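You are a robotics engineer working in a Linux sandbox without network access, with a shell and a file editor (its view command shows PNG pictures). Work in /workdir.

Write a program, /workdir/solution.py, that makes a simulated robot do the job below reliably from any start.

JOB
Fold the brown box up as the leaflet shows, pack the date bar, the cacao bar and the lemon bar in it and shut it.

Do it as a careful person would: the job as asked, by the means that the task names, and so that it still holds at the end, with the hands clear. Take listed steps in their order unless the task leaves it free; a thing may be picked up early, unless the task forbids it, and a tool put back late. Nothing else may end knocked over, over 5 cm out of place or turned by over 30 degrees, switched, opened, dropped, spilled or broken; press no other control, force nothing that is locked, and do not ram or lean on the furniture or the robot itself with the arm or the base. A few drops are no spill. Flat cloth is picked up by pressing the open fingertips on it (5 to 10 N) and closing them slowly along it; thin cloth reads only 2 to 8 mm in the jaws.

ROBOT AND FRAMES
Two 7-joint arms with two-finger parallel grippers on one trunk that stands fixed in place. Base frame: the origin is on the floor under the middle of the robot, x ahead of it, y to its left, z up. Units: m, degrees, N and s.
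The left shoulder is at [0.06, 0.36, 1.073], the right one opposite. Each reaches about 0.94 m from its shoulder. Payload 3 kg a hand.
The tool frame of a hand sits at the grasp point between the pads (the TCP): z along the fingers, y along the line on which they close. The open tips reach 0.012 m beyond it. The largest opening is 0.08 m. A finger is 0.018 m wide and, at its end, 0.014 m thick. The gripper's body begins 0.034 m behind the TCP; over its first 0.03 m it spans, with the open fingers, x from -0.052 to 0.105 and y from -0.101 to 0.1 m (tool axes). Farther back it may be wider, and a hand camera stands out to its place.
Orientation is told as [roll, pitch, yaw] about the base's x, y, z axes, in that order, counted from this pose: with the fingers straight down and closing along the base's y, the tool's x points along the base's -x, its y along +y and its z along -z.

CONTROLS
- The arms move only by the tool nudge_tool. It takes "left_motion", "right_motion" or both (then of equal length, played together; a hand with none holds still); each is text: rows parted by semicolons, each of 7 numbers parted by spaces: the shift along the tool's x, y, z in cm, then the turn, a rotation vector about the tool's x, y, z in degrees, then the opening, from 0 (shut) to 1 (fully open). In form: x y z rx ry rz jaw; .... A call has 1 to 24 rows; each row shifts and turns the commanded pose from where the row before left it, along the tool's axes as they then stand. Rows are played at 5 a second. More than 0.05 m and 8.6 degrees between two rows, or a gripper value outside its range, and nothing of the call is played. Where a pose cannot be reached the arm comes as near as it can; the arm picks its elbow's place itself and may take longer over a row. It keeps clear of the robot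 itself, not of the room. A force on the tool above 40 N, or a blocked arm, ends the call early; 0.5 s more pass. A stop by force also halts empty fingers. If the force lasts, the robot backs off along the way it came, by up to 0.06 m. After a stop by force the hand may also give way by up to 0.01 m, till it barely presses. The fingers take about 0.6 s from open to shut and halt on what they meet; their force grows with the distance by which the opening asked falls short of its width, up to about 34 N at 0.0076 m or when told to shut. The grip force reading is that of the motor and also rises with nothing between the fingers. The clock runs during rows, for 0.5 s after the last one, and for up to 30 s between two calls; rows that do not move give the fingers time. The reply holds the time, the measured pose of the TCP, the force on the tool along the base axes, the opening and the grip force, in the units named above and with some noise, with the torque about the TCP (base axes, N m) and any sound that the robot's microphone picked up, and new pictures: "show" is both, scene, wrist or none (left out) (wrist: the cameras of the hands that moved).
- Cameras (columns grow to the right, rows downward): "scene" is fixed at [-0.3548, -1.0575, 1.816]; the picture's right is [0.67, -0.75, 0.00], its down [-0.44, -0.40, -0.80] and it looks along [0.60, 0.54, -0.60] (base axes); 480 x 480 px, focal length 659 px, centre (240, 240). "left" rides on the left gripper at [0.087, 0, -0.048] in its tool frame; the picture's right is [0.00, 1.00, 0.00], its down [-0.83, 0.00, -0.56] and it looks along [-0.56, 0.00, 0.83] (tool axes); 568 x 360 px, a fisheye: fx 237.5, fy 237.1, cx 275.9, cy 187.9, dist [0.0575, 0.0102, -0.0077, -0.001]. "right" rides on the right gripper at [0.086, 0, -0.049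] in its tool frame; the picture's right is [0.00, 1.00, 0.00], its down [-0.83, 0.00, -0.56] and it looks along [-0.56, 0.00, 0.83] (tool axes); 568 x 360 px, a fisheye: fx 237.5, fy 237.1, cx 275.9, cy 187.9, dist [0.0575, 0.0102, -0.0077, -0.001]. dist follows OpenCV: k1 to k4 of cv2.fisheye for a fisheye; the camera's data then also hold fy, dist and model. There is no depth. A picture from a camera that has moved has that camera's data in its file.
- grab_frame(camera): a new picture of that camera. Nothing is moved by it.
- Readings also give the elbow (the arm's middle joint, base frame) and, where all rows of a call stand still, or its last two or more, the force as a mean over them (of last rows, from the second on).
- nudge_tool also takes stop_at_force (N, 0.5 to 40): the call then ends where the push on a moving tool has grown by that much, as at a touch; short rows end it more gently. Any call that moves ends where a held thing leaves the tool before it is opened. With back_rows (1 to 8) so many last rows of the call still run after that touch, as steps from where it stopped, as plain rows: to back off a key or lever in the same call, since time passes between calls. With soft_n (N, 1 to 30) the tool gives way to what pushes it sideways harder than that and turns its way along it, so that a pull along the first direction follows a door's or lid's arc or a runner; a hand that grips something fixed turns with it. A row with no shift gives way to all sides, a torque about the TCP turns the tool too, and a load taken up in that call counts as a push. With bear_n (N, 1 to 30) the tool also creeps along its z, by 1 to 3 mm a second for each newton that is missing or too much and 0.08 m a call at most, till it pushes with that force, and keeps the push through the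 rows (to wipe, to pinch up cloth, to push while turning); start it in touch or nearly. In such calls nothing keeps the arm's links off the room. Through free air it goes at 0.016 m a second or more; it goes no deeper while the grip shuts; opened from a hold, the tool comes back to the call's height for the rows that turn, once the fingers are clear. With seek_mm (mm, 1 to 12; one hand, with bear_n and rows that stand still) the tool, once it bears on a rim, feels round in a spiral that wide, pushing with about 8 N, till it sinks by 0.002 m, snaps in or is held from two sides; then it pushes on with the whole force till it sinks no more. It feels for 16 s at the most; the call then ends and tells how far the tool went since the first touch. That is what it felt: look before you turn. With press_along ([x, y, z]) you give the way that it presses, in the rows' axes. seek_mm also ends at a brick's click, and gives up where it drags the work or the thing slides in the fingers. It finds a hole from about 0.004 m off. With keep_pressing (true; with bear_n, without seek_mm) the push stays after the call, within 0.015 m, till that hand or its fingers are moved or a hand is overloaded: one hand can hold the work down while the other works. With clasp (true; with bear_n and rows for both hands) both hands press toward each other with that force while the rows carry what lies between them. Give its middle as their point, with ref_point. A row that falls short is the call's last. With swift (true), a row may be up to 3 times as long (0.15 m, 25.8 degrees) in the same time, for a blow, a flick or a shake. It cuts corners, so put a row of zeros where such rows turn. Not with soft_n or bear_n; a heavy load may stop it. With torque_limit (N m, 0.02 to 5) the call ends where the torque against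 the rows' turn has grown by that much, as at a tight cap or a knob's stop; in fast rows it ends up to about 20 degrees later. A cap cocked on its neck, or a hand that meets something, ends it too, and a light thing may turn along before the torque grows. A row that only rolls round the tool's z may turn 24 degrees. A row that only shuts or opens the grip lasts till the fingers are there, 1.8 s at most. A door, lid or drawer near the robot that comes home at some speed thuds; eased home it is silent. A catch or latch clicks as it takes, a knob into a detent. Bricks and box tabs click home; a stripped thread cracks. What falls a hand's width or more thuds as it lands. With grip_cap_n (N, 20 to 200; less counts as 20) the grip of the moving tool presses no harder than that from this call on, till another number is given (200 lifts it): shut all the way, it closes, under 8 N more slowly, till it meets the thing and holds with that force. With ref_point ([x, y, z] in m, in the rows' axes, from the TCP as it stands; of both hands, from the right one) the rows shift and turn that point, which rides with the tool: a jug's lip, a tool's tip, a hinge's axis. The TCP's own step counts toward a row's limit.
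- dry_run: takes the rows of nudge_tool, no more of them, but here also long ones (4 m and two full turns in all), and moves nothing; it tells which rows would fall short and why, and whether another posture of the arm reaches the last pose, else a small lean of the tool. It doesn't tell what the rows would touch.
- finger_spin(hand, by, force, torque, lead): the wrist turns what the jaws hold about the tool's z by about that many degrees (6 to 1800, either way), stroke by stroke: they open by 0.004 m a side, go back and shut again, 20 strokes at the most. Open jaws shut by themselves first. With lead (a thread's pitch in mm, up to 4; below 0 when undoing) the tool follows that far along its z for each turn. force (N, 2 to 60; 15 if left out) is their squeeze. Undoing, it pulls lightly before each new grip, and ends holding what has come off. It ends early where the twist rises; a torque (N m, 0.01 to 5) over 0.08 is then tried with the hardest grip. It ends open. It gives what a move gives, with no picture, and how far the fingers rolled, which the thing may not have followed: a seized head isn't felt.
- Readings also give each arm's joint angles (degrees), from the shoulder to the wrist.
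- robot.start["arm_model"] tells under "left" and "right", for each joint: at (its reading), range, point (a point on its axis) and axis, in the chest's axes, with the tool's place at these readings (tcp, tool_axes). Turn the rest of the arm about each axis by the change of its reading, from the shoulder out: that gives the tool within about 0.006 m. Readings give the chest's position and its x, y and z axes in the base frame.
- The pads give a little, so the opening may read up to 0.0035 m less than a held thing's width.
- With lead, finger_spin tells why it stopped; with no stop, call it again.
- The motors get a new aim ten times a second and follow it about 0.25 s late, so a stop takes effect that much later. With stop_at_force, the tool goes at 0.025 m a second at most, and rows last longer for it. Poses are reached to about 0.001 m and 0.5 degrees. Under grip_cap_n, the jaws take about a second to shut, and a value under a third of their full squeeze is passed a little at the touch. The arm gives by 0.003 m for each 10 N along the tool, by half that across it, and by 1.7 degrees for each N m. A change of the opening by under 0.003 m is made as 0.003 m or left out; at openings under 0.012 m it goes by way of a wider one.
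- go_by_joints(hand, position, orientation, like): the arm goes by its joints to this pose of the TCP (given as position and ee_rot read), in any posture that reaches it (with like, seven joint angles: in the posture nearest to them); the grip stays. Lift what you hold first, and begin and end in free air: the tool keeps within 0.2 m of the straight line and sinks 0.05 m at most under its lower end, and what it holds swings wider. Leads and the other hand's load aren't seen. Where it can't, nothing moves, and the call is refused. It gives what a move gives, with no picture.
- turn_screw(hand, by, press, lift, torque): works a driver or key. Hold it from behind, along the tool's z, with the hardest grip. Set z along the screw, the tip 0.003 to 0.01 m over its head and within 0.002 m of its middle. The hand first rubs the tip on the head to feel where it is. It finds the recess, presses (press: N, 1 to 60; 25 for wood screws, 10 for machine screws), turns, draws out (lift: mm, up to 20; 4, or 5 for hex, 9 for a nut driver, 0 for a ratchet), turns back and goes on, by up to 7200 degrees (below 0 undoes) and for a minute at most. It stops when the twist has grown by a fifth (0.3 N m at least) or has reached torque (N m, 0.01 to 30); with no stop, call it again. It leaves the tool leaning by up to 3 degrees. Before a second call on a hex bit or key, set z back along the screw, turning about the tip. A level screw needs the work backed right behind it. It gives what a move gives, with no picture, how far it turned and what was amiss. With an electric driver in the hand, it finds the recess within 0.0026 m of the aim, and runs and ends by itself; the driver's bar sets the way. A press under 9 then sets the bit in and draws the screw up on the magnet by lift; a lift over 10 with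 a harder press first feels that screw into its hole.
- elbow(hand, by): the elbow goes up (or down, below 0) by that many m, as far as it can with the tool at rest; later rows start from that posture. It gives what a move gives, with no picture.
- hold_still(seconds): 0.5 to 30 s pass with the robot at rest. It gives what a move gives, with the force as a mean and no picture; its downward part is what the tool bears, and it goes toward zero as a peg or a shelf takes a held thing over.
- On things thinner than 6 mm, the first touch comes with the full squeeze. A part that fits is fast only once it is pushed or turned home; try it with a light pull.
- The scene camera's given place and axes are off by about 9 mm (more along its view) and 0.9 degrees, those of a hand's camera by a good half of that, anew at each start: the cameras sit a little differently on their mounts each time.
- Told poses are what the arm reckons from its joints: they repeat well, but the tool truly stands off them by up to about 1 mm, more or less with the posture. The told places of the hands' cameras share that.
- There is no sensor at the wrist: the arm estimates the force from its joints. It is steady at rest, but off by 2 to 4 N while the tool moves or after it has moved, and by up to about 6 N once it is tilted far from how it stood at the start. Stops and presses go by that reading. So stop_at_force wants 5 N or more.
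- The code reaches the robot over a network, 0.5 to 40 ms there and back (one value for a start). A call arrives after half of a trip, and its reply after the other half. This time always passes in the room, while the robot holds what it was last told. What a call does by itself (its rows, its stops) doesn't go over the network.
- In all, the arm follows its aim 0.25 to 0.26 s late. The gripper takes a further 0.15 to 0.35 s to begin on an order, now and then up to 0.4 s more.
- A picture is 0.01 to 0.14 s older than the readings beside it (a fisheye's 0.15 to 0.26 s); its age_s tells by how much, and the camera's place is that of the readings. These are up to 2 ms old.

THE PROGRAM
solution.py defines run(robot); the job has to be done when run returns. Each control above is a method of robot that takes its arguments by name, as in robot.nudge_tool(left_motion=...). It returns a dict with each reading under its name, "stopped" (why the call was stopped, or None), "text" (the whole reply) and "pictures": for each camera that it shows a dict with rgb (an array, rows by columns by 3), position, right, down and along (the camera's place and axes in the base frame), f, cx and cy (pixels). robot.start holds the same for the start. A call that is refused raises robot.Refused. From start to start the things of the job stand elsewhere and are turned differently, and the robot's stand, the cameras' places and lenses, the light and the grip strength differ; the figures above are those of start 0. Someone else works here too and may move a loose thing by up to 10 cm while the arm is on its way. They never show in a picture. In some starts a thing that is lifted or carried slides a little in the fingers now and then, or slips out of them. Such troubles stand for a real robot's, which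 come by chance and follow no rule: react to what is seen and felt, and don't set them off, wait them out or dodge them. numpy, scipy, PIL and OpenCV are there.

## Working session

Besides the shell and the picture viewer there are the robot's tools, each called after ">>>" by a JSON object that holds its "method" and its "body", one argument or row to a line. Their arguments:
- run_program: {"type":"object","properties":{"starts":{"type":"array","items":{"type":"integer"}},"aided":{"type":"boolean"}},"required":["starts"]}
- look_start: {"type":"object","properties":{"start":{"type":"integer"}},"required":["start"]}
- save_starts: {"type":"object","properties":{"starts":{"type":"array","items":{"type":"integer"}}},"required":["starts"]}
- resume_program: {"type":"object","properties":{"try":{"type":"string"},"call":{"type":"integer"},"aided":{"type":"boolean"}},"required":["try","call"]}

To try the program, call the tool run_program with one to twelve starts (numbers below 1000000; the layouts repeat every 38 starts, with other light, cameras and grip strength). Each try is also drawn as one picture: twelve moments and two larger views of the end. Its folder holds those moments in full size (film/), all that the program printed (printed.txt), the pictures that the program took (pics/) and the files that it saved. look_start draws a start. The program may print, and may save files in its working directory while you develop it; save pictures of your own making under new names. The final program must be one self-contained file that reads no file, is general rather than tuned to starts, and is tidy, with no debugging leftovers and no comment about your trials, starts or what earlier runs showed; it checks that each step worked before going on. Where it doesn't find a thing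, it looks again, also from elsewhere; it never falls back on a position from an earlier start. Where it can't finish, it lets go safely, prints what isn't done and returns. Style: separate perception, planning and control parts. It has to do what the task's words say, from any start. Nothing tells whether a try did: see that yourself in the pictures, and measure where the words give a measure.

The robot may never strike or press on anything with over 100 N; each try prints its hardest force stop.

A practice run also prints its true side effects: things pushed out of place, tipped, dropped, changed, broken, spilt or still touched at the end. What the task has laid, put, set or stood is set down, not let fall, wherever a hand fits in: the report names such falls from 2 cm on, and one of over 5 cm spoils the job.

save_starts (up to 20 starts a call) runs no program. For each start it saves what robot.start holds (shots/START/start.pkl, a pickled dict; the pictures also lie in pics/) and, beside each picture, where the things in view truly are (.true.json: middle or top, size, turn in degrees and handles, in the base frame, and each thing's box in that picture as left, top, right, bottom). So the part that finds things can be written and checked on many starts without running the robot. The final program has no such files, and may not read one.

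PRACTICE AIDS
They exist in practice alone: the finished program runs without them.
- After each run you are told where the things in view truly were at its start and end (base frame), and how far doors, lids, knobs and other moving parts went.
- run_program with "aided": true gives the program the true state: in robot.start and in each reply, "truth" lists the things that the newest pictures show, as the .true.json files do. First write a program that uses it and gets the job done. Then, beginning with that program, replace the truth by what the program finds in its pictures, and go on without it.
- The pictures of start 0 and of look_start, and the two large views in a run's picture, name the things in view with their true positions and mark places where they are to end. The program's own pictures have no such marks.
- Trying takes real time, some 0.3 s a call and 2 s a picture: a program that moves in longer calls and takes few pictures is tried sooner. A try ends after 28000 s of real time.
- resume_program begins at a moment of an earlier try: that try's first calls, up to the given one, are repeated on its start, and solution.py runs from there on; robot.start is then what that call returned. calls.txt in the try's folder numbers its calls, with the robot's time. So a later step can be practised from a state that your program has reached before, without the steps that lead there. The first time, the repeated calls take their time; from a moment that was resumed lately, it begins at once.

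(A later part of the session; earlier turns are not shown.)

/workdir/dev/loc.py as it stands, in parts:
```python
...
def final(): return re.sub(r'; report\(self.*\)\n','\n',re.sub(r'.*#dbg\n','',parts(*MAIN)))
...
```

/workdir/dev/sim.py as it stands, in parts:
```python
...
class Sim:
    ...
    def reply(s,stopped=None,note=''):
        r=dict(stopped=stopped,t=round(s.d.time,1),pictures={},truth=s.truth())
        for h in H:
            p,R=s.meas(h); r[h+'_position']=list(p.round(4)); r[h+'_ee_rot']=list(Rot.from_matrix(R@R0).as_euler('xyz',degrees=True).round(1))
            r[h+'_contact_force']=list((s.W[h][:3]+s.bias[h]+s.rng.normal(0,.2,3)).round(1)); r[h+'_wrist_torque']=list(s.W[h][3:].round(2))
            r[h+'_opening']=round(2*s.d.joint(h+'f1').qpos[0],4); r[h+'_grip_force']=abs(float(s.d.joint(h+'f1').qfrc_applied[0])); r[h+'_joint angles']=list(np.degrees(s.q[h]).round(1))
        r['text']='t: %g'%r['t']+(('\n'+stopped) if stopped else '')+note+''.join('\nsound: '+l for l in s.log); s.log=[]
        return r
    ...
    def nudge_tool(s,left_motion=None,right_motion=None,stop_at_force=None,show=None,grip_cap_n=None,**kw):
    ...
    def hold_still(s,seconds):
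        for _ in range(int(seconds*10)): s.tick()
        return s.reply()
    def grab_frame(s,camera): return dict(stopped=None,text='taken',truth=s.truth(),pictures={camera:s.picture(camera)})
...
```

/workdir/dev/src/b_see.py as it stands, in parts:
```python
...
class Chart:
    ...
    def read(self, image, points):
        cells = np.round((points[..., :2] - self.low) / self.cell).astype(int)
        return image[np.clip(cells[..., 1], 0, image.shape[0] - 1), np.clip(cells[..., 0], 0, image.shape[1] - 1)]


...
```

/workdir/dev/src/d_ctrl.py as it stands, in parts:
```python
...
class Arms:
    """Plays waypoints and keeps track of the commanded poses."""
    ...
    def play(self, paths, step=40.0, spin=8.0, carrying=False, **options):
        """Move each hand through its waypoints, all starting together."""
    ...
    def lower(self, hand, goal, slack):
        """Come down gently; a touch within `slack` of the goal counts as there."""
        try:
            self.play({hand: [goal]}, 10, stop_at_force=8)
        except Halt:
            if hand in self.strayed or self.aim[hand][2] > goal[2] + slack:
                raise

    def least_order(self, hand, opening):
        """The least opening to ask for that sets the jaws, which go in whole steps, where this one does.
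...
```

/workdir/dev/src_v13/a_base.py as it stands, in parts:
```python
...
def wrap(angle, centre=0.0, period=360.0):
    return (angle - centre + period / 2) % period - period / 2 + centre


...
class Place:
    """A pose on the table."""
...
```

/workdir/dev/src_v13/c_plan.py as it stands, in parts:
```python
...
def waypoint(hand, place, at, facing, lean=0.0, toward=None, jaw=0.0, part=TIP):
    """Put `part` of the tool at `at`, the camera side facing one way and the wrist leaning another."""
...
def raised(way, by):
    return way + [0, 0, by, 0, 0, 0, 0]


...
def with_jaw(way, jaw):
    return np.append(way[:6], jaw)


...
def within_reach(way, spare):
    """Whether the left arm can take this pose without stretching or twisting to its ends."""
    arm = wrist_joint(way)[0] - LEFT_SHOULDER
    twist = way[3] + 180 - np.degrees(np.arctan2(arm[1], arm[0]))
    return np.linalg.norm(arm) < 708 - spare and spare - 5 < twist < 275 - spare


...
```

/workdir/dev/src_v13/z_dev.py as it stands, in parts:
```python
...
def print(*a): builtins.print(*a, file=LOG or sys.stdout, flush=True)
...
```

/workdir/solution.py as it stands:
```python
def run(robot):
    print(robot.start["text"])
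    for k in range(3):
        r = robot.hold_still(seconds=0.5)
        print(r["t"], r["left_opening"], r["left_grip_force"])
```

```bash
cd /workdir; mkdir -p dev/p; cat > dev/p/mk.py <<'E'
import sys; sys.path.insert(0,'/workdir/dev')
from loc import final
open('/workdir/solution.py','w').write(final()+'''
def setup(robot):
    arms = Arms(robot); arms.aim['left'] = with_jaw(arms.aim['left'], 50)
    hover = arms.aim['left'].copy(); hover[4:6] = 0
    return arms, hover, np.r_[hover[:2], 17, hover[3:]]
def wg(r): return '%.1f/%.0f' % (r['left_opening'] * 1000, r['left_grip_force']) + ('!' if r['stopped'] else '')
'''+open(sys.argv[1]).read())
E
cat > dev/p/a.py <<'E'
def run(robot):
    arms, hover, grasp = setup(robot)
    print(hover.round(1), wg(robot.start))
    nudge = arms.nudge
    def tap(rows, options):
        t = nudge(rows, options); print('%.3f' % rows['left'][-1][6], len(rows['left']), wg(arms.reply), '%.1f' % arms.reply['t']); return t
    arms.nudge = tap
    jaw = arms.least_order('left', BAR_SHUT)
    arms.play({"left": [raised(grasp, 24)]}, 25)
    arms.lower("left", grasp, 3)
    arms.play({"left": [grasp] + [with_jaw(grasp, jaw)] * 5})
E
python3 dev/p/mk.py dev/p/a.py; grep -n "def trial" -A8 runs/036_start2/solution.py | cut -c1-220;  grep -n "def trial" -A8 runs/033_start2/solution.py | cut -c1-220
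```

```text
1541:    def trial(grasp, cmd, frm=50, hold=0.8, **kw):
1542-        arms.play({'left': [with_jaw(grasp, frm)] * 3}, grip_cap_n=200)
1543-        r = robot.nudge_tool(left_motion=';'.join(['0 0 0 0 0 0 %.4f' % (cmd / 80)] * 5), grip_cap_n=20)
1544-        a = wg(r) + ('!' if r['stopped'] else ''); dt = r['t'] - arms.reply['t']
1545-        r = robot.hold_still(seconds=hold); arms.reply = r; arms.aim['left'] = with_jaw(arms.aim['left'], cmd)
1546-        return a + '>' + wg(r) + '(%.1f)' % dt
1547-    key = int(round(true_place('date bar').xy[0]))
1548-    for name in ['date', 'cacao']:
1549-        take(robot.grab_frame(camera='scene')['truth']); bar = true_place(name + ' bar')
1540:    def trial(grasp, cmd, frm=50, **kw):
1541-        arms.play({'left': [with_jaw(grasp, frm)] * 4})
1542-        r = robot.nudge_tool(left_motion=';'.join(['0 0 0 0 0 0 %.4f' % (cmd / 80)] * 6), **kw)
1543-        a = '%.1f/%.0f%s' % (r['left_opening'] * 1000, r['left_grip_force'], '!' if r['stopped'] else '')
1544-        r = robot.hold_still(seconds=1.0); arms.reply = r; arms.aim['left'] = with_jaw(arms.aim['left'], cmd)
1545-        b = '%.1f/%.0f' % (r['left_opening'] * 1000, r['left_grip_force'])
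1546-        return a + '>' + b
1547-    names = sorted(('cacao', 'lemon'), key=lambda n: true_place(n + ' bar').xy[0])[:1] + ['date']
1548-    for name in names:
```

>>> {"method": "resume_program", "body": {
  "try": "053_start160",
  "call": 294
}}

```text
start 160: the program ran to its end; ended at 587 s after 12 calls; force stops 0; side effects: bar date broken; bar date is still touched; picture: runs/056_start160/film.png
truly, at the start (base frame, m): brown box middle [0.713, -0.129, 0.741], turned -162.0 degrees; date bar middle [0.659, 0.159, 0.749], turned -159.0 degrees; brown box inside top [0.714, -0.13, 0.743], turned -162.0 degrees; cacao bar middle [0.788, 0.049, 0.749], turned -103.0 degrees; lemon bar middle [0.912, 0.134, 0.749], turned 139.0 degrees; brown box right side middle [0.615, -0.161, 0.741], turned to 0.0 degrees (shut 90.0, open 0.0); brown box right back ear middle [0.645, -0.249, 0.741], turned to 0.0 degrees (shut 90.0, open 0.0); brown box right front ear middle [0.585, -0.071, 0.741], turned to -0.0 degrees (shut 90.0, open 0.0); pothos cutting middle [0.669, 0.285, 0.824], turned -20.0 degrees; brown box back wall middle [0.743, -0.217, 0.741], turned to -0.0 degrees (shut 90.0, open 0.0); brown box front wall middle [0.684, -0.04, 0.741], turned to -0.0 degrees (shut 90.0, open 0.0); pothos cutting middle [0.723, 0.285, 0.824], turned 20.0 degrees; glass tube middle [0.669, 0.375, 0.813], turned -90.0 degrees; brown box right lid wing middle [0.683, -0.333, 0.741], turned to 0.0 degrees (shut 90.0, open 0.0); brown box wall top middle [0.676, -0.017, 0.741], turned to -0.0 degrees (shut 90.0, open 0.0); brown box inner wall middle [0.668, 0.007, 0.741], turned to 0.0 degrees (shut 90.0, open 0.0)
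truly, at the end (base frame, m): brown box middle [0.604, -0.147, 0.741], turned 163.0 degrees; date bar middle [0.647, 0.147, 0.749], turned -159.0 degrees; brown box inside top [0.603, -0.148, 0.743], turned 163.0 degrees; cacao bar middle [0.788, 0.049, 0.749], turned -103.0 degrees; lemon bar middle [0.912, 0.134, 0.749], turned 139.0 degrees; pothos cutting middle [0.669, 0.285, 0.824], turned -20.0 degrees; pothos cutting middle [0.723, 0.285, 0.824], turned 20.0 degrees; cutting holder middle [0.75, 0.285, 0.777], turned -90.0 degrees; brown box lid flap middle [0.538, -0.365, 0.84], turned to 61.8 degrees (shut 90.0, open 0.0); pothos cutting middle [0.777, 0.285, 0.824], turned -5.0 degrees; brown box right front ear middle [0.572, -0.065, 0.763], turned to 89.5 degrees (shut 90.0, open 0.0); brown box front wall middle [0.625, -0.078, 0.763], turned to 89.3 degrees (shut 90.0, open 0.0); brown box wall top middle [0.624, -0.081, 0.785], turned to 87.1 degrees (shut 90.0, open 0.0); brown box inner wall middle [0.623, -0.085, 0.764], turned to 91.9 degrees (shut 90.0, open 0.0); glass tube middle [0.669, 0.375, 0.813], turned -90.0 degrees; pothos cutting middle [0.831, 0.285, 0.824], turned 10.0 degrees
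truly, parts that move: brown box right side turns from 90 (shut) to 0 (open) degrees: 0 at the start, 0 to 134.3 on the way, 89.7 at the end; brown box right back ear turns from 90 (shut) to 0 (open) degrees: 0 at the start, -0.3 to 172 on the way, 92 at the end; brown box right front ear turns from 90 (shut) to 0 (open) degrees: -0 at the start, -0.3 to 172 on the way, 89.5 at the end; brown box back wall turns from 90 (shut) to 0 (open) degrees: -0 at the start, -1.1 to 83 on the way, 27.8 at the end; brown box front wall turns from 90 (shut) to 0 (open) degrees: -0 at the start, -0.1 to 92.5 on the way, 89.3 at the end; brown box right lid wing turns from 90 (shut) to 0 (open) degrees: 0 at the start, 0 to 172 on the way, 88.5 at the end; brown box wall top turns from 90 (shut) to 0 (open) degrees: -0 at the start, -0 to 97.7 on the way, 87.1 at the end; brown box inner wall turns from 90 (shut) to 0 (open) degrees: 0 at the start, 0 to 108.5 on the way, 91.9 at the end
[647.  145.4 121.2 -68.7   0.    0.   50. ] 49.9/0
29.500 3 30.1/0 570.5
50.000 3 49.9/0 571.9
29.000 3 29.1/0 573.2
50.000 3 49.9/0 574.7
29.250 3 29.1/0 576.3
50.000 3 49.9/0 577.8
29.375 3 29.1/0 579.3
50.000 3 49.9/0 580.7
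50.000 4 49.9/0 582.0
50.000 3 49.9/0 583.5
29.500 6 29.1/0! 585.8
29.500 1 29.1/0 586.6
```

```bash
cd /workdir; cat > dev/p/a.py <<'E'
def run(robot):
    arms, hover, grasp = setup(robot)
    def go(*cmds, dx=0.0, **kw):
        r = robot.nudge_tool(left_motion=';'.join('%g 0 0 0 0 0 %.5f' % (dx * (-1) ** i, c / 80) for i, c in enumerate(cmds)), **kw)
        return wg(r).replace('/0', '')
    cs = (29.0, 29.25, 29.375, 29.5, 29.625, 29.75, 30, 30.25, 30.5)
    print('3 rows   ', [go(50, 50, 50) and go(c, c, c) for c in cs])
    print('1+5 rows ', [go(50, 50, 50) and go(50, *[c] * 5) for c in cs])
    print('1 row    ', [go(50, 50, 50) and go(c) for c in cs])
    print('moved    ', [go(50, 50, 50) and go(50, 50, 50, 50, dx=0.5) + '>' + go(c, c, c) for c in cs])
    print('touchmode', [go(50, 50, 50) and go(50, 50, dx=0.5, stop_at_force=8) + '>' + go(c, c, c) for c in cs])
    print('then move', [go(50, 50, 50) and go(c) + '>' + go(*[c] * 6, dx=0.5) for c in cs])
    print('from 49.6', [go(60, 60) and go(49.6, 49.6, 49.6) + '>' + go(c, c, c) for c in cs])
    print('from 50.4', [go(60, 60) and go(50.4, 50.4, 50.4) + '>' + go(c, c, c) for c in cs])
    go(60, 60); go(50, 50, 50)
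    arms.play({"left": [raised(grasp, 24)]}, 25)
    arms.lower("left", grasp, 3)
    print('single', go(29.5), [wg(robot.hold_still(seconds=0.5)) for _ in range(3)])
    print('more', go(29.5), go(29.5, 29.5), go(29.5, 29.5, dx=0.1))
    go(50, 50)
E
python3 dev/p/mk.py dev/p/a.py
```

```text
(no output)
```

>>> {"method": "resume_program", "body": {
  "try": "053_start160",
  "call": 294
}}

```text
start 160: the program ran to its end; ended at 858 s after 201 calls; force stops 0; side effects: none; picture: runs/057_start160/film.png
truly, at the start (base frame, m): brown box middle [0.713, -0.129, 0.741], turned -162.0 degrees; date bar middle [0.659, 0.159, 0.749], turned -159.0 degrees; brown box inside top [0.714, -0.13, 0.743], turned -162.0 degrees; cacao bar middle [0.788, 0.049, 0.749], turned -103.0 degrees; lemon bar middle [0.912, 0.134, 0.749], turned 139.0 degrees; brown box right side middle [0.615, -0.161, 0.741], turned to 0.0 degrees (shut 90.0, open 0.0); brown box right back ear middle [0.645, -0.249, 0.741], turned to 0.0 degrees (shut 90.0, open 0.0); brown box right front ear middle [0.585, -0.071, 0.741], turned to -0.0 degrees (shut 90.0, open 0.0); pothos cutting middle [0.669, 0.285, 0.824], turned -20.0 degrees; brown box back wall middle [0.743, -0.217, 0.741], turned to -0.0 degrees (shut 90.0, open 0.0); brown box front wall middle [0.684, -0.04, 0.741], turned to -0.0 degrees (shut 90.0, open 0.0); pothos cutting middle [0.723, 0.285, 0.824], turned 20.0 degrees; glass tube middle [0.669, 0.375, 0.813], turned -90.0 degrees; brown box right lid wing middle [0.683, -0.333, 0.741], turned to 0.0 degrees (shut 90.0, open 0.0); brown box wall top middle [0.676, -0.017, 0.741], turned to -0.0 degrees (shut 90.0, open 0.0); brown box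 inner wall middle [0.668, 0.007, 0.741], turned to 0.0 degrees (shut 90.0, open 0.0)
truly, at the end (base frame, m): brown box middle [0.604, -0.147, 0.741], turned 163.0 degrees; date bar middle [0.647, 0.148, 0.749], turned -159.0 degrees; brown box inside top [0.603, -0.148, 0.743], turned 163.0 degrees; cacao bar middle [0.788, 0.049, 0.749], turned -103.0 degrees; lemon bar middle [0.912, 0.134, 0.749], turned 139.0 degrees; pothos cutting middle [0.669, 0.285, 0.824], turned -20.0 degrees; pothos cutting middle [0.723, 0.285, 0.824], turned 20.0 degrees; cutting holder middle [0.75, 0.285, 0.777], turned -90.0 degrees; brown box lid flap middle [0.538, -0.365, 0.84], turned to 61.8 degrees (shut 90.0, open 0.0); pothos cutting middle [0.777, 0.285, 0.824], turned -5.0 degrees; brown box front wall middle [0.625, -0.078, 0.763], turned to 89.3 degrees (shut 90.0, open 0.0); brown box wall top middle [0.624, -0.081, 0.785], turned to 87.1 degrees (shut 90.0, open 0.0); brown box inner wall middle [0.623, -0.085, 0.764], turned to 91.9 degrees (shut 90.0, open 0.0); pothos cutting middle [0.831, 0.285, 0.824], turned 10.0 degrees; brown box left front ear middle [0.676, -0.097, 0.763], turned to 89.5 degrees (shut 90.0, open 0.0); tube holder middle [0.75, 0.375, 0.755], turned -90.0 degrees
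truly, parts that move: brown box right side turns from 90 (shut) to 0 (open) degrees: 0 at the start, 0 to 0 on the way, 0 at the end; brown box right back ear turns from 90 (shut) to 0 (open) degrees: 0 at the start, 0 to 0 on the way, 0 at the end; brown box right front ear turns from 90 (shut) to 0 (open) degrees: -0 at the start, -0 to -0 on the way, -0 at the end; brown box back wall turns from 90 (shut) to 0 (open) degrees: -0 at the start, -0 to -0 on the way, -0 at the end; brown box front wall turns from 90 (shut) to 0 (open) degrees: -0 at the start, -0 to 89.3 on the way, 89.3 at the end; brown box right lid wing turns from 90 (shut) to 0 (open) degrees: 0 at the start, 0 to 0 on the way, 0 at the end; brown box wall top turns from 90 (shut) to 0 (open) degrees: -0 at the start, -0 to 87.1 on the way, 87.1 at the end; brown box inner wall turns from 90 (shut) to 0 (open) degrees: 0 at the start, 0 to 91.9 on the way, 91.9 at the end
3 rows    ['29.1', '29.1', '29.1', '30.1', '30.1', '30.1', '30.1', '30.1', '30.1']
1+5 rows  ['29.1', '29.1', '29.1', '30.1', '30.1', '30.1', '30.1', '30.1', '30.1']
1 row     ['29.1', '29.1', '29.1', '30.1', '30.1', '30.1', '30.1', '30.1', '30.1']
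moved     ['49.9>29.1', '49.9>29.1', '49.9>29.1', '49.9>30.1', '49.9>30.1', '49.9>30.1', '49.9>30.1', '49.9>30.1', '49.9>30.1']
touchmode ['49.9>29.1', '49.9>29.1', '49.9>29.1', '49.9>30.1', '49.9>30.1', '49.9>30.1', '49.9>30.1', '49.9>30.1', '49.9>30.1']
then move ['29.1>29.1', '29.1>29.1', '29.1>29.1', '30.1>30.1', '30.1>30.1', '30.1>30.1', '30.1>30.1', '30.1>30.1', '30.1>30.1']
from 49.6 ['49.9>29.1', '49.9>29.1', '49.9>29.1', '49.9>30.1', '49.9>30.1', '49.9>30.1', '49.9>30.1', '49.9>30.1', '49.9>30.1']
from 50.4 ['49.9>29.1', '49.9>29.1', '49.9>29.1', '49.9>30.1', '49.9>30.1', '49.9>30.1', '49.9>30.1', '49.9>30.1', '49.9>30.1']
single 30.7/9 ['30.7/9', '30.7/8', '30.7/9']
more 30.7/9 30.7/9 30.7/8
```

```bash
cd /workdir; cat > dev/p/a.py <<'E'
def run(robot):
    arms, hover, grasp = setup(robot)
    def go(*cmds, dx=0.0, **kw):
        r = robot.nudge_tool(left_motion=';'.join('%g 0 0 0 0 0 %.5f' % (dx * (-1) ** i, c / 80) for i, c in enumerate(cmds)), **kw)
        arms.reply = r
        return wg(r).replace('/0', '') + '@%.1f' % (r['t'] % 100)
    def still(s=1.0): return wg(robot.hold_still(seconds=s))
    bar = Place(788, 49, -103 + 90)
    gs = [g for g in (waypoint('left', ROOM, (*bar.xy, 5), f, jaw=50) for f in wrap(-103 + 90, 110, 180) + np.array([0, 180])) if within_reach(g, 0)]
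    print(gs)
    grasp = gs[0]
    arms.play({'left': [raised(hover, 80), raised(grasp, 184), raised(grasp, 24)]}, 25); arms.lower('left', grasp, 3)
    for c in (29.5, 30.4, 31.4, 31.0, 32.4, 32.0, 30.5, 31.5):
        for k in range(2):
            go(50, 50, 50)
            print(c, 'single', go(c), still(), '| row', go(c), still(), '| rows', go(c, c, c), '| moving', go(c, c, c, c, dx=0.05), still())
        go(50, 50, 50)
        print(c, 'multi', go(50, c, c, c, c, c), still())
    go(50, 50)
E
python3 dev/p/mk.py dev/p/a.py
```

```text
(no output)
```

>>> {"method": "resume_program", "body": {
  "try": "053_start160",
  "call": 294
}}

```text
start 160: the program crashed; ended at 569 s after 0 calls; force stops 0; side effects: none; picture: runs/058_start160/film.png
truly, at the start (base frame, m): brown box middle [0.713, -0.129, 0.741], turned -162.0 degrees; date bar middle [0.659, 0.159, 0.749], turned -159.0 degrees; brown box inside top [0.714, -0.13, 0.743], turned -162.0 degrees; cacao bar middle [0.788, 0.049, 0.749], turned -103.0 degrees; lemon bar middle [0.912, 0.134, 0.749], turned 139.0 degrees; brown box right side middle [0.615, -0.161, 0.741], turned to 0.0 degrees (shut 90.0, open 0.0); brown box right back ear middle [0.645, -0.249, 0.741], turned to 0.0 degrees (shut 90.0, open 0.0); brown box right front ear middle [0.585, -0.071, 0.741], turned to -0.0 degrees (shut 90.0, open 0.0); pothos cutting middle [0.669, 0.285, 0.824], turned -20.0 degrees; brown box back wall middle [0.743, -0.217, 0.741], turned to -0.0 degrees (shut 90.0, open 0.0); brown box front wall middle [0.684, -0.04, 0.741], turned to -0.0 degrees (shut 90.0, open 0.0); pothos cutting middle [0.723, 0.285, 0.824], turned 20.0 degrees; glass tube middle [0.669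, 0.375, 0.813], turned -90.0 degrees; brown box right lid wing middle [0.683, -0.333, 0.741], turned to 0.0 degrees (shut 90.0, open 0.0); brown box wall top middle [0.676, -0.017, 0.741], turned to -0.0 degrees (shut 90.0, open 0.0); brown box inner wall middle [0.668, 0.007, 0.741], turned to 0.0 degrees (shut 90.0, open 0.0)
truly, at the end (base frame, m): brown box middle [0.604, -0.147, 0.741], turned 163.0 degrees; date bar middle [0.647, 0.147, 0.749], turned -159.0 degrees; brown box inside top [0.603, -0.148, 0.743], turned 163.0 degrees; cacao bar middle [0.788, 0.049, 0.749], turned -103.0 degrees; lemon bar middle [0.912, 0.134, 0.749], turned 139.0 degrees; pothos cutting middle [0.669, 0.285, 0.824], turned -20.0 degrees; pothos cutting middle [0.723, 0.285, 0.824], turned 20.0 degrees; cutting holder middle [0.75, 0.285, 0.777], turned -90.0 degrees; pothos cutting middle [0.777, 0.285, 0.824], turned -5.0 degrees; brown box lid flap middle [0.538, -0.365, 0.84], turned to 61.8 degrees (shut 90.0, open 0.0); pothos cutting middle [0.831, 0.285, 0.824], turned 10.0 degrees; brown box wall top middle [0.624, -0.081, 0.785], turned to 87.1 degrees (shut 90.0, open 0.0); brown box front wall middle [0.625, -0.078, 0.763], turned to 89.3 degrees (shut 90.0, open 0.0); brown box inner wall middle [0.623, -0.085, 0.764], turned to 91.9 degrees (shut 90.0, open 0.0); brown box left front ear middle [0.676, -0.097, 0.763], turned to 89.5 degrees (shut 90.0, open 0.0); tube holder middle [0.75, 0.375, 0.755], turned -90.0 degrees
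truly, parts that move: brown box right side turns from 90 (shut) to 0 (open) degrees: 0 at the start, 0 to 0 on the way, 0 at the end; brown box right back ear turns from 90 (shut) to 0 (open) degrees: 0 at the start, 0 to 0 on the way, 0 at the end; brown box right front ear turns from 90 (shut) to 0 (open) degrees: -0 at the start, -0 to -0 on the way, -0 at the end; brown box back wall turns from 90 (shut) to 0 (open) degrees: -0 at the start, -0 to -0 on the way, -0 at the end; brown box front wall turns from 90 (shut) to 0 (open) degrees: -0 at the start, -0 to 89.3 on the way, 89.3 at the end; brown box right lid wing turns from 90 (shut) to 0 (open) degrees: 0 at the start, 0 to 0 on the way, 0 at the end; brown box wall top turns from 90 (shut) to 0 (open) degrees: -0 at the start, -0 to 87.1 on the way, 87.1 at the end; brown box inner wall turns from 90 (shut) to 0 (open) degrees: 0 at the start, 0 to 91.9 on the way, 91.9 at the end
[]
Traceback (most recent call last):
  File "solution.py", line 1509, in run
    grasp = gs[0]
            ~~^^^
IndexError: list index out of range
```

```bash
cd /workdir; cat > dev/p/a.py <<'E'
def run(robot):
    arms = Arms(robot)
    arms.play({'right': [np.r_[480, -400, 300, 0, 0, 0, 80]]})
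    def go(*cmds, dx=0.0, **kw):
        r = robot.nudge_tool(left_motion=';'.join('%g 0 0 0 0 0 %.5f' % (dx * (-1) ** i, c / 80) for i, c in enumerate(cmds)), **kw)
        arms.reply = r
        return wg(r).replace('/0', '')
    def still(s=1.0): return wg(robot.hold_still(seconds=s))
    def place(n):
        b = [t for c in ('scene', 'left') for t in robot.grab_frame(camera=c)['truth'] if t['name'] == n + ' bar'][0]
        return Place(b['centre'][0] * 1000, b['centre'][1] * 1000, b['yaw'])
    for name in ('cacao',):
        bar = place(name)
        grasp = [g for g in (waypoint('left', ROOM, (*bar.xy, 5), f, jaw=50) for f in wrap(bar.yaw + 90, 110, 180) + np.array([0, 180])) if within_reach(g, 0)][0]
        arms.play({'left': [raised(grasp, 184), raised(grasp, 124)]}, 25); grasp[:2] = place(name).xy
        arms.play({'left': [raised(grasp, 124), raised(grasp, 24)]}, 25); arms.lower('left', grasp, 3)
        for c in (29.5, 30.4, 31.4, 31.0, 32.4, 32.0, 30.5, 31.5):
            for k in range(2):
                go(50, 50, 50)
                print(c, 'single', go(c), still(), '| row', go(c), still(), '| rows', go(c, c, c), '| moving', go(c, c, c, c, dx=0.05), still())
            go(50, 50, 50)
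            print(c, 'multi', go(50, c, c, c, c, c), still())
        go(50, 50)
        arms.play({'left': [grasp, raised(grasp, 124)]}, 25)
E
python3 dev/p/mk.py dev/p/a.py
```

```text
(no output)
```

>>> {"method": "run_program", "body": {
  "starts": [2],
  "aided": true
}}

```text
start 2: the program ran to its end; ended at 219 s after 162 calls; force stops 0; side effects: none; picture: runs/059_start2/film.png
truly, at the start (base frame, m): brown box middle [0.679, -0.195, 0.741], turned -170.0 degrees; date bar middle [0.604, 0.109, 0.749], turned 53.0 degrees; brown box inside top [0.679, -0.196, 0.743], turned -170.0 degrees; cacao bar middle [0.699, 0.087, 0.749], turned 9.0 degrees; lemon bar middle [0.816, 0.107, 0.749], turned 55.0 degrees; pothos cutting middle [0.669, 0.285, 0.824], turned -20.0 degrees; brown box right side middle [0.577, -0.212, 0.741], turned to 0.0 degrees (shut 90.0, open 0.0); brown box right front ear middle [0.561, -0.119, 0.741], turned to -0.0 degrees (shut 90.0, open 0.0); pothos cutting middle [0.723, 0.285, 0.824], turned 20.0 degrees; brown box right back ear middle [0.594, -0.304, 0.741], turned to 0.0 degrees (shut 90.0, open 0.0); glass tube middle [0.669, 0.375, 0.813], turned -90.0 degrees; pothos cutting middle [0.777, 0.285, 0.824], turned -5.0 degrees; glass tube middle [0.723, 0.375, 0.813], turned -90.0 degrees; brown box front wall middle [0.663, -0.103, 0.741], turned to -0.0 degrees (shut 90.0, open 0.0); brown box wall top middle [0.659, -0.078, 0.741], turned to -0.0 degrees (shut 90.0, open 0.0); brown box inner wall middle [0.654, -0.054, 0.741], turned to 0.0 degrees (shut 90.0, open 0.0)
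truly, at the end (base frame, m): brown box middle [0.679, -0.195, 0.741], turned -170.0 degrees; date bar middle [0.604, 0.109, 0.749], turned 53.0 degrees; brown box inside top [0.679, -0.196, 0.743], turned -170.0 degrees; cacao bar middle [0.699, 0.087, 0.749], turned 9.0 degrees; lemon bar middle [0.816, 0.107, 0.749], turned 55.0 degrees; brown box inner wall middle [0.654, -0.054, 0.741], turned to 0.0 degrees (shut 90.0, open 0.0); pothos cutting middle [0.723, 0.285, 0.824], turned 20.0 degrees; pothos cutting middle [0.669, 0.285, 0.824], turned -20.0 degrees; pothos cutting middle [0.777, 0.285, 0.824], turned -5.0 degrees; brown box wall top middle [0.659, -0.078, 0.741], turned to -0.0 degrees (shut 90.0, open 0.0); cutting holder middle [0.75, 0.285, 0.777], turned -90.0 degrees; brown box left front ear middle [0.764, -0.083, 0.741], turned to -0.0 degrees (shut 90.0, open 0.0); brown box front wall middle [0.663, -0.103, 0.741], turned to -0.0 degrees (shut 90.0, open 0.0); pothos cutting middle [0.831, 0.285, 0.824], turned 10.0 degrees; brown box right front ear middle [0.561, -0.119, 0.741], turned to -0.0 degrees (shut 90.0, open 0.0); glass tube middle [0.723, 0.375, 0.813], turned -90.0 degrees
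truly, parts that move: brown box right side turns from 90 (shut) to 0 (open) degrees: 0 at the start, 0 to 0 on the way, 0 at the end; brown box right front ear turns from 90 (shut) to 0 (open) degrees: -0 at the start, -0 to -0 on the way, -0 at the end; brown box right back ear turns from 90 (shut) to 0 (open) degrees: 0 at the start, 0 to 0 on the way, 0 at the end; brown box front wall turns from 90 (shut) to 0 (open) degrees: -0 at the start, -0 to -0 on the way, -0 at the end; brown box wall top turns from 90 (shut) to 0 (open) degrees: -0 at the start, -0 to -0 on the way, -0 at the end; brown box inner wall turns from 90 (shut) to 0 (open) degrees: 0 at the start, 0 to 0 on the way, 0 at the end; brown box right lid wing turns from 90 (shut) to 0 (open) degrees: 0 at the start, 0 to 0 on the way, 0 at the end; brown box left front ear turns from 90 (shut) to 0 (open) degrees: -0 at the start, -0 to -0 on the way, -0 at the end
29.5 single 31.4/14 31.4/12 | row 31.4/12 31.4/12 | rows 31.4/12 | moving 31.4/12 31.4/12
29.5 single 31.4/12 31.4/11 | row 31.4/11 31.4/12 | rows 31.4/12 | moving 31.4/12 31.4/11
29.5 multi 31.4/13 31.4/13
30.4 single 31.7/9 31.7/9 | row 31.7/10 31.7/9 | rows 31.7/9 | moving 31.7/9 31.7/9
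30.4 single 31.7/9 31.7/9 | row 31.7/8 31.7/9 | rows 31.7/9 | moving 31.7/9 31.7/9
30.4 multi 31.7/9 31.7/9
31.4 single 32.0/6 32.0/6 | row 32.0/6 32.0/6 | rows 32.0/6 | moving 32.0/7 32.0/6
31.4 single 32.3/4 32.3/4 | row 32.3/4 32.3/4 | rows 32.3/4 | moving 32.3/4 32.3/4
31.4 multi 31.4! 32.3/3
31.0 single 30.0/26! 29.7/25 | row 29.7/25 29.7/25 | rows 29.7/25 | moving 29.7/24 29.7/25
31.0 single 31.7/3 31.7/3 | row 31.7/3 31.7/3 | rows 31.7/2 | moving 31.7/3 31.7/2
31.0 multi 31.7/2 31.7/3
32.4 single 32.7 32.7/0 | row 32.7 32.7/0 | rows 32.7 | moving 32.7 32.7/0
32.4 single 32.7 32.7/0 | row 32.7 32.7/0 | rows 32.7 | moving 32.7 32.7/0
32.4 multi 32.7 32.7/0
32.0 single 32.3/1 32.3/2 | row 32.3/2 32.3/2 | rows 32.3/2 | moving 32.3/2 32.3/2
32.0 single 31.4/6 31.4/5 | row 31.4/5 31.4/4 | rows 31.4/5 | moving 31.4/4 31.4/5
32.0 multi 32.3/1 32.3/0
30.5 single 29.7/26! 29.7/26 | row 29.7/25 29.7/26 | rows 29.7/26 | moving 29.7/26 29.7/26
30.5 single 29.4/25! 29.4/26 | row 29.4/25 29.4/26 | rows 29.4/26 | moving 29.4/26 29.4/25
30.5 multi 29.4/25! 29.4/25
31.5 single 31.0/6 31.0/6 | row 31.0/5 31.0/5 | rows 31.0/5 | moving 31.0/5 31.0/6
31.5 single 32.0/3 31.7/2 | row 32.0/2 32.0/3 | rows 32.0/3 | moving 32.0/3 32.0/3
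31.5 multi 32.0/3 32.0/3
```

```bash
cd /workdir; python3 - <<'E'
import glob,re,numpy as np
rows=[]
for f in sorted(glob.glob('runs/0*/log.txt')):
    t=open(f).read()
    P=list(re.finditer(r'^picked .*?w([\d.]+) g(\d+)',t,re.M)); J=re.findall(r'JAW ([\d.]+) ([\d.]+)',t)
    S=[int(g) for g in re.findall(r'^shoved .*?w0.0 g(\d+)',t,re.M)]
    if J and len(J)==len(P) and S:
        for k,(p,j) in enumerate(zip(P,J)):
            w,g=float(p[1]),int(p[2]); 
            name=re.findall(r'\. ([dcl]) \d',t[:p.start()])
            if g>0: rows.append((name[-1] if name else '?',f[5:-8],k,w,g,float(j[0]),float(j[1]),np.mean(S)))
for n in 'dcl':
    R=[r for r in rows if r[0]==n]
    print(n,len(R))
    tg=np.array([r[3]-r[4]/(r[7]/7.6)-r[5] for r in R]); print(' target-step',np.sort(tg).round(1))
    print(' gap',np.sort([r[3]-r[6] for r in R]).round(1))
    print(' F',np.sort([r[4] for r in R]))
for r in sorted([r for r in rows if r[0]=='d'],key=lambda r:r[3]-r[6])[:14]: print(r)
E
```

```text
d 69
 target-step [-3.1 -3.  -2.6 -2.6 -2.6 -2.6 -2.6 -2.4 -2.4 -2.3 -2.2 -2.2 -2.2 -2.1
 -2.1 -2.  -2.  -2.  -2.  -2.  -1.9 -1.8 -1.8 -1.7 -1.7 -1.7 -1.6 -1.6
 -1.6 -1.6 -1.5 -1.5 -1.5 -1.5 -1.5 -1.3 -1.3 -1.2 -1.2 -1.2 -1.2 -1.1
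 -1.1 -1.1 -1.1 -1.1 -1.  -1.  -0.9 -0.9 -0.9 -0.9 -0.8 -0.7 -0.7 -0.7
 -0.7 -0.7 -0.7 -0.7 -0.6 -0.6 -0.2 -0.2 -0.1 -0.  -0.   0.2  0.4]
 gap [0.8 1.1 1.3 1.4 1.5 1.5 1.6 1.6 1.6 1.8 1.8 1.8 1.8 1.9 1.9 1.9 1.9 1.9
 2.  2.  2.1 2.1 2.1 2.1 2.1 2.1 2.1 2.1 2.2 2.2 2.2 2.2 2.2 2.2 2.2 2.2
 2.2 2.2 2.3 2.4 2.4 2.4 2.4 2.4 2.4 2.4 2.5 2.5 2.5 2.5 2.6 2.6 2.6 2.6
 2.6 2.6 2.7 2.7 2.7 2.7 2.7 2.8 2.8 2.9 2.9 2.9 3.  3.  3.5]
 F [ 5  6  6  6  6  6  6  7  7  7  7  7  7  8  8  8  8  8  9  9  9  9  9  9
  9  9  9  9 10 10 10 10 10 10 10 10 10 10 10 11 11 11 11 11 11 11 11 12
 12 12 12 12 12 13 13 13 13 14 14 14 14 14 14 14 15 15 16 17 18]
c 42
 target-step [-3.1 -3.  -2.8 -2.7 -2.7 -2.6 -2.5 -2.4 -2.1 -2.1 -2.  -1.9 -1.7 -1.5
 -1.4 -1.3 -1.2 -1.2 -1.2 -1.1 -1.1 -1.1 -1.1 -1.  -1.  -1.  -0.9 -0.9
 -0.9 -0.9 -0.9 -0.8 -0.8 -0.8 -0.7 -0.7 -0.6 -0.6 -0.5 -0.3 -0.1  0. ]
 gap [1.9 2.1 2.1 2.2 2.2 2.2 2.2 2.3 2.3 2.4 2.4 2.4 2.4 2.5 2.5 2.5 2.6 2.7
 2.7 2.7 2.7 2.7 2.7 2.8 2.8 2.9 2.9 2.9 2.9 2.9 2.9 2.9 2.9 3.  3.  3.1
 3.1 3.1 3.2 3.2 3.2 3.4]
 F [ 6  7  8  8  8  8  9  9  9  9  9 10 10 10 10 10 10 10 10 10 10 11 11 11
 12 12 12 12 13 13 14 14 14 14 15 15 15 16 16 18 19 21]
l 26
 target-step [-3.6 -3.1 -2.4 -2.4 -2.3 -2.3 -2.2 -2.2 -2.1 -2.  -1.7 -1.6 -1.6 -1.3
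 -1.2 -1.2 -1.  -0.8 -0.8 -0.7 -0.7 -0.6 -0.6 -0.6 -0.3  0.1]
 gap [2.  2.1 2.2 2.3 2.4 2.4 2.5 2.5 2.5 2.6 2.6 2.6 2.7 2.7 2.8 2.8 2.8 2.8
 2.8 2.9 2.9 3.  3.  3.1 3.1 3.2]
 F [ 7  7  7  7  8  8  9 10 10 10 10 10 11 11 11 11 13 13 15 15 15 16 16 16
 16 18]
('d', '039_start80', 0, 30.2, 9, 29.7, 29.375, np.float64(32.5))
('d', '039_start48', 0, 29.8, 11, 29.2, 28.75, np.float64(31.5))
('d', '052_start129', 1, 30.8, 13, 29.9, 29.5, np.float64(30.5))
('d', '040_start58', 0, 30.9, 11, 30.0, 29.5, np.float64(31.5))
('d', '052_start139', 0, 31.0, 9, 29.8, 29.5, np.float64(31.5))
('d', '040_start89', 0, 30.4, 11, 29.3, 28.875, np.float64(26.0))
('d', '054_start160', 0, 30.7, 11, 29.5, 29.125, np.float64(30.5))
('d', '040_start52', 0, 31.1, 10, 29.7, 29.5, np.float64(26.5))
('d', '039_start48', 1, 30.4, 14, 29.2, 28.75, np.float64(31.5))
('d', '040_start57', 1, 31.3, 12, 29.9, 29.5, np.float64(26.5))
('d', '046_start133', 0, 31.3, 8, 29.9, 29.5, np.float64(20.0))
('d', '040_start57', 0, 30.7, 14, 29.3, 28.875, np.float64(26.5))
('d', '046_start130', 0, 31.2, 10, 29.8, 29.375, np.float64(28.5))
('d', '052_start138', 0, 31.3, 9, 29.9, 29.375, np.float64(26.0))
```

```bash
cd /workdir; cat > dev/p/a.py <<'E'
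def run(robot):
    arms = Arms(robot)
    arms.play({'right': [np.r_[480, -400, 300, 0, 0, 0, 80]]})
    def go(*cmds, dx=0.0, first=0.0, **kw):
        r = robot.nudge_tool(left_motion=';'.join('%g 0 0 0 0 0 %.5f' % (dx * (-1) ** i + first * (i == 0), c / 80) for i, c in enumerate(cmds)), **kw)
        arms.reply = r
        return wg(r).replace('/0', '')
    def still(s=1.0): return wg(robot.hold_still(seconds=s))
    def place(n):
        b = [t for c in ('scene', 'left') for t in robot.grab_frame(camera=c)['truth'] if t['name'] == n + ' bar'][0]
        return Place(b['centre'][0] * 1000, b['centre'][1] * 1000, b['yaw'])
    sg = [1]
    def alt(): sg[0] = -sg[0]; return 0.1 * sg[0]
    for c in (30, 30.4):
        print('air', c, [go(50, 50) and go(c, *[c - d] * 4, first=alt()) + '>' + go(c, c, c, c, dx=0.1) for d in (0, 0.8, 1.3, 1.8)])
    for name in ('cacao',):
        bar = place(name)
        grasp = [g for g in (waypoint('left', ROOM, (*bar.xy, 5), f, jaw=50) for f in wrap(bar.yaw + 90, 110, 180) + np.array([0, 180])) if within_reach(g, 0)][0]
        arms.play({'left': [raised(grasp, 184), raised(grasp, 124)]}, 25); grasp[:2] = place(name).xy
        arms.play({'left': [raised(grasp, 124), raised(grasp, 24)]}, 25); arms.lower('left', grasp, 3)
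        for c in (30.4, 31.0, 31.4, 32.0, 30.5, 31.0, 30.4):
            out = []
            for frm in (34, 35, 37, 50):
                out.append('from %d: ' % frm + ' '.join(go(50, 50) and go(frm, frm) + '>' + go(c, c, c, c) for _ in range(2)))
            out.append('trick: ' + ' '.join(go(50, 50) and go(c, *[c - 1.5] * 4, first=alt()) + '>' + go(c, c, c, c, dx=0.1) for _ in range(2)))
            print(c, ' | '.join(out))
        go(50, 50)
        arms.play({'left': [grasp, raised(grasp, 124)]}, 25)
E
python3 dev/p/mk.py dev/p/a.py
```

```text
(no output)
```

>>> {"method": "run_program", "body": {
  "starts": [2],
  "aided": true
}}

```text
start 2: the program ran to its end; ended at 336 s after 244 calls; force stops 0; side effects: none; picture: runs/060_start2/film.png
truly, at the start (base frame, m): brown box middle [0.679, -0.195, 0.741], turned -170.0 degrees; date bar middle [0.604, 0.109, 0.749], turned 53.0 degrees; brown box inside top [0.679, -0.196, 0.743], turned -170.0 degrees; cacao bar middle [0.699, 0.087, 0.749], turned 9.0 degrees; lemon bar middle [0.816, 0.107, 0.749], turned 55.0 degrees; pothos cutting middle [0.669, 0.285, 0.824], turned -20.0 degrees; brown box right side middle [0.577, -0.212, 0.741], turned to 0.0 degrees (shut 90.0, open 0.0); brown box right front ear middle [0.561, -0.119, 0.741], turned to -0.0 degrees (shut 90.0, open 0.0); pothos cutting middle [0.723, 0.285, 0.824], turned 20.0 degrees; brown box right back ear middle [0.594, -0.304, 0.741], turned to 0.0 degrees (shut 90.0, open 0.0); glass tube middle [0.669, 0.375, 0.813], turned -90.0 degrees; pothos cutting middle [0.777, 0.285, 0.824], turned -5.0 degrees; glass tube middle [0.723, 0.375, 0.813], turned -90.0 degrees; brown box front wall middle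 [0.663, -0.103, 0.741], turned to -0.0 degrees (shut 90.0, open 0.0); brown box wall top middle [0.659, -0.078, 0.741], turned to -0.0 degrees (shut 90.0, open 0.0); brown box inner wall middle [0.654, -0.054, 0.741], turned to 0.0 degrees (shut 90.0, open 0.0)
truly, at the end (base frame, m): brown box middle [0.679, -0.195, 0.741], turned -170.0 degrees; date bar middle [0.604, 0.109, 0.749], turned 53.0 degrees; brown box inside top [0.679, -0.196, 0.743], turned -170.0 degrees; cacao bar middle [0.699, 0.085, 0.749], turned 9.0 degrees; lemon bar middle [0.816, 0.107, 0.749], turned 55.0 degrees; brown box inner wall middle [0.654, -0.054, 0.741], turned to 0.0 degrees (shut 90.0, open 0.0); pothos cutting middle [0.723, 0.285, 0.824], turned 20.0 degrees; pothos cutting middle [0.669, 0.285, 0.824], turned -20.0 degrees; pothos cutting middle [0.777, 0.285, 0.824], turned -5.0 degrees; brown box wall top middle [0.659, -0.078, 0.741], turned to -0.0 degrees (shut 90.0, open 0.0); cutting holder middle [0.75, 0.285, 0.777], turned -90.0 degrees; brown box left front ear middle [0.764, -0.083, 0.741], turned to -0.0 degrees (shut 90.0, open 0.0); brown box front wall middle [0.663, -0.103, 0.741], turned to -0.0 degrees (shut 90.0, open 0.0); pothos cutting middle [0.831, 0.285, 0.824], turned 10.0 degrees; brown box right front ear middle [0.561, -0.119, 0.741], turned to -0.0 degrees (shut 90.0, open 0.0); glass tube middle [0.723, 0.375, 0.813], turned -90.0 degrees
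truly, parts that move: brown box right side turns from 90 (shut) to 0 (open) degrees: 0 at the start, 0 to 0 on the way, 0 at the end; brown box right front ear turns from 90 (shut) to 0 (open) degrees: -0 at the start, -0 to -0 on the way, -0 at the end; brown box right back ear turns from 90 (shut) to 0 (open) degrees: 0 at the start, 0 to 0 on the way, 0 at the end; brown box front wall turns from 90 (shut) to 0 (open) degrees: -0 at the start, -0 to -0 on the way, -0 at the end; brown box wall top turns from 90 (shut) to 0 (open) degrees: -0 at the start, -0 to -0 on the way, -0 at the end; brown box inner wall turns from 90 (shut) to 0 (open) degrees: 0 at the start, 0 to 0 on the way, 0 at the end; brown box right lid wing turns from 90 (shut) to 0 (open) degrees: 0 at the start, 0 to 0 on the way, 0 at the end; brown box left front ear turns from 90 (shut) to 0 (open) degrees: -0 at the start, -0 to -0 on the way, -0 at the end
air 30 ['30.0>30.0', '29.0>29.0', '29.0>29.0', '28.1>31.0']
air 30.4 ['30.0>30.0', '30.0>30.0', '29.0>29.0', '29.0>29.0']
30.4 from 34: 34.0>32.0/8 34.0>31.7/8 | from 35: 34.7>31.7/9 34.7>31.7/9 | from 37: 36.6>31.7/9 37.0>32.0/6 | from 50: 50.2>32.0/9 49.8>31.7/9 | trick: 31.4/12>32.0/8 31.4/12>32.0/7
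31.0 from 34: 34.0>32.0/6 34.0>32.0/6 | from 35: 35.0>32.0/6 35.0>32.0/7 | from 37: 37.0>32.0/7 37.0>32.0/6 | from 50: 50.2>32.0/6 50.2>32.0/7 | trick: 31.4/12>29.7/25 31.0/8>31.0/8
31.4 from 34: 34.0>31.7/2 33.7>31.7/3 | from 35: 34.7>31.4/6 35.3>32.0/2 | from 37: 37.0>31.7/2 37.0>31.4/5 | from 50: 50.2>32.0/2 50.2>31.7/3 | trick: 31.0/7>31.0/6 31.0/7>32.0/2
32.0 from 34: 34.0>31.7/3 33.7>31.7/3 | from 35: 34.7>32.3/1 35.3>31.4/5 | from 37: 37.3>31.4/6 37.3>31.4/5 | from 50: 50.2>31.4/5 50.2>31.4/5 | trick: 29.7/26!>32.7 30.7/2!>32.3/1
30.5 from 34: 34.3>29.7/25! 33.7>29.4/25! | from 35: 34.7>31.0/3! 35.3>31.4/4 | from 37: 37.3>30.7/3! 37.0>31.4/3 | from 50: 50.2>30.7/2! 50.2>31.4/4 | trick: 30.4/10>30.7/2 30.4/10>29.4/25
31.0 from 34: 33.7>31.4/3 34.7>31.0/6 | from 35: 35.0>31.0/6 35.0>29.7/24 | from 37: 36.6>31.4/3 37.6>29.7/24 | from 50: 49.5>31.4/2 49.5>29.7/24! | trick: 30.7/8>30.7/8 30.7/8>30.7/8
30.4 from 34: 33.7>30.7/3! 34.0>31.4/4 | from 35: 35.3>30.7/2! 35.0>31.4/4 | from 37: 37.3>30.4/2! 37.0>31.0/6 | from 50: 50.2>31.4/4 50.2>29.4/25! | trick: 30.4/10>29.4/24 30.4/9>29.4/25
```

```bash
cd /workdir; cat > dev/p/t.py <<'E'
def run(robot):
    arms, hover, grasp = setup(robot)
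    def go(*cmds, dx=0.0, **kw):
        r = robot.nudge_tool(left_motion=';'.join('%g 0 0 0 0 0 %.5f' % (dx * (-1) ** i, c / 80) for i, c in enumerate(cmds)), **kw)
        return wg(r).replace('/0', '')
    c = ORDER
    print('air', go(c, c, c), go(50, 50, 50))
    arms.play({"left": [raised(grasp, 24)]}, 25)
    arms.lower("left", grasp, 3)
    print(c, go(50, *[c] * 5), go(*[c] * 10, dx=0.2), wg(robot.hold_still(seconds=8)))
    go(50, 50)
    arms.play({"left": [grasp, raised(grasp, 104)]}, 25)
    robot.grab_frame(camera='left')
E
sed 's/ORDER/27.5/' dev/p/t.py > dev/p/a.py; python3 dev/p/mk.py dev/p/a.py
```

```text
(no output)
```

>>> {"method": "resume_program", "body": {
  "try": "053_start160",
  "call": 294
}}

```text
start 160: the program ran to its end; ended at 592 s after 10 calls; force stops 0; side effects: none; picture: runs/061_start160/film.png
truly, at the start (base frame, m): brown box middle [0.713, -0.129, 0.741], turned -162.0 degrees; date bar middle [0.659, 0.159, 0.749], turned -159.0 degrees; brown box inside top [0.714, -0.13, 0.743], turned -162.0 degrees; cacao bar middle [0.788, 0.049, 0.749], turned -103.0 degrees; lemon bar middle [0.912, 0.134, 0.749], turned 139.0 degrees; brown box right side middle [0.615, -0.161, 0.741], turned to 0.0 degrees (shut 90.0, open 0.0); brown box right back ear middle [0.645, -0.249, 0.741], turned to 0.0 degrees (shut 90.0, open 0.0); brown box right front ear middle [0.585, -0.071, 0.741], turned to -0.0 degrees (shut 90.0, open 0.0); pothos cutting middle [0.669, 0.285, 0.824], turned -20.0 degrees; brown box back wall middle [0.743, -0.217, 0.741], turned to -0.0 degrees (shut 90.0, open 0.0); brown box front wall middle [0.684, -0.04, 0.741], turned to -0.0 degrees (shut 90.0, open 0.0);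 pothos cutting middle [0.723, 0.285, 0.824], turned 20.0 degrees; glass tube middle [0.669, 0.375, 0.813], turned -90.0 degrees; brown box right lid wing middle [0.683, -0.333, 0.741], turned to 0.0 degrees (shut 90.0, open 0.0); brown box wall top middle [0.676, -0.017, 0.741], turned to -0.0 degrees (shut 90.0, open 0.0); brown box inner wall middle [0.668, 0.007, 0.741], turned to 0.0 degrees (shut 90.0, open 0.0)
truly, at the end (base frame, m): brown box middle [0.604, -0.147, 0.741], turned 163.0 degrees; date bar middle [0.647, 0.147, 0.749], turned -159.0 degrees; brown box inside top [0.603, -0.148, 0.743], turned 163.0 degrees; cacao bar middle [0.788, 0.049, 0.749], turned -103.0 degrees; lemon bar middle [0.912, 0.134, 0.749], turned 139.0 degrees; pothos cutting middle [0.669, 0.285, 0.824], turned -20.0 degrees; pothos cutting middle [0.723, 0.285, 0.824], turned 20.0 degrees; cutting holder middle [0.75, 0.285, 0.777], turned -90.0 degrees; pothos cutting middle [0.777, 0.285, 0.824], turned -5.0 degrees; brown box lid flap middle [0.538, -0.365, 0.84], turned to 61.8 degrees (shut 90.0, open 0.0); pothos cutting middle [0.831, 0.285, 0.824], turned 10.0 degrees; brown box wall top middle [0.624, -0.081, 0.785], turned to 87.1 degrees (shut 90.0, open 0.0); brown box front wall middle [0.625, -0.078, 0.763], turned to 89.3 degrees (shut 90.0, open 0.0); brown box inner wall middle [0.623, -0.085, 0.764], turned to 91.9 degrees (shut 90.0, open 0.0); brown box left front ear middle [0.676, -0.097, 0.763], turned to 89.5 degrees (shut 90.0, open 0.0); tube holder middle [0.75, 0.375, 0.755], turned -90.0 degrees
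truly, parts that move: brown box right side turns from 90 (shut) to 0 (open) degrees: 0 at the start, 0 to 0 on the way, 0 at the end; brown box right back ear turns from 90 (shut) to 0 (open) degrees: 0 at the start, 0 to 0 on the way, 0 at the end; brown box right front ear turns from 90 (shut) to 0 (open) degrees: -0 at the start, -0 to -0 on the way, -0 at the end; brown box back wall turns from 90 (shut) to 0 (open) degrees: -0 at the start, -0 to -0 on the way, -0 at the end; brown box front wall turns from 90 (shut) to 0 (open) degrees: -0 at the start, -0 to 89.3 on the way, 89.3 at the end; brown box right lid wing turns from 90 (shut) to 0 (open) degrees: 0 at the start, 0 to 0 on the way, 0 at the end; brown box wall top turns from 90 (shut) to 0 (open) degrees: -0 at the start, -0 to 87.1 on the way, 87.1 at the end; brown box inner wall turns from 90 (shut) to 0 (open) degrees: 0 at the start, 0 to 91.9 on the way, 91.9 at the end
air 27.9 49.9
27.5 28.8/8 28.8/8 28.8/8
```

```bash
cd /workdir; cat > dev/p/t.py <<'E'
def run(robot):
    arms, hover, grasp = setup(robot)
    def go(*cmds, dx=0.0, **kw):
        r = robot.nudge_tool(left_motion=';'.join('%g 0 0 0 0 0 %.5f' % (dx * (-1) ** i, c / 80) for i, c in enumerate(cmds)), **kw)
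        return wg(r).replace('/0', '')
    c = 29.5
    arms.play({"left": [raised(grasp, 24)]}, 25)
    arms.lower("left", grasp, 3)
    pats = {'near': lambda: go(50, 50) and go(35, 35) + '>' + go(c), 'single': lambda: go(50, 50) and go(c), 'nearmulti': lambda: go(50, 50) and go(35, 35) + '>' + go(c, c, c, c), 'multi': lambda: go(50, 50) and go(50, *[c] * 5)}
    for name in NAMES:
        out = []
        for k in range(8):
            out.append(pats[name]())
            if '!' in out[-1] or '/' not in out[-1]: break
        print(name, ' '.join(out))
        if '!' in out[-1]: break
    go(50, 50)
    arms.play({"left": [grasp, raised(grasp, 104)]}, 25)
E
sed 's/NAMES/("near","single","nearmulti","multi")/' dev/p/t.py > dev/p/a.py; python3 dev/p/mk.py dev/p/a.py
```

```text
(no output)
```

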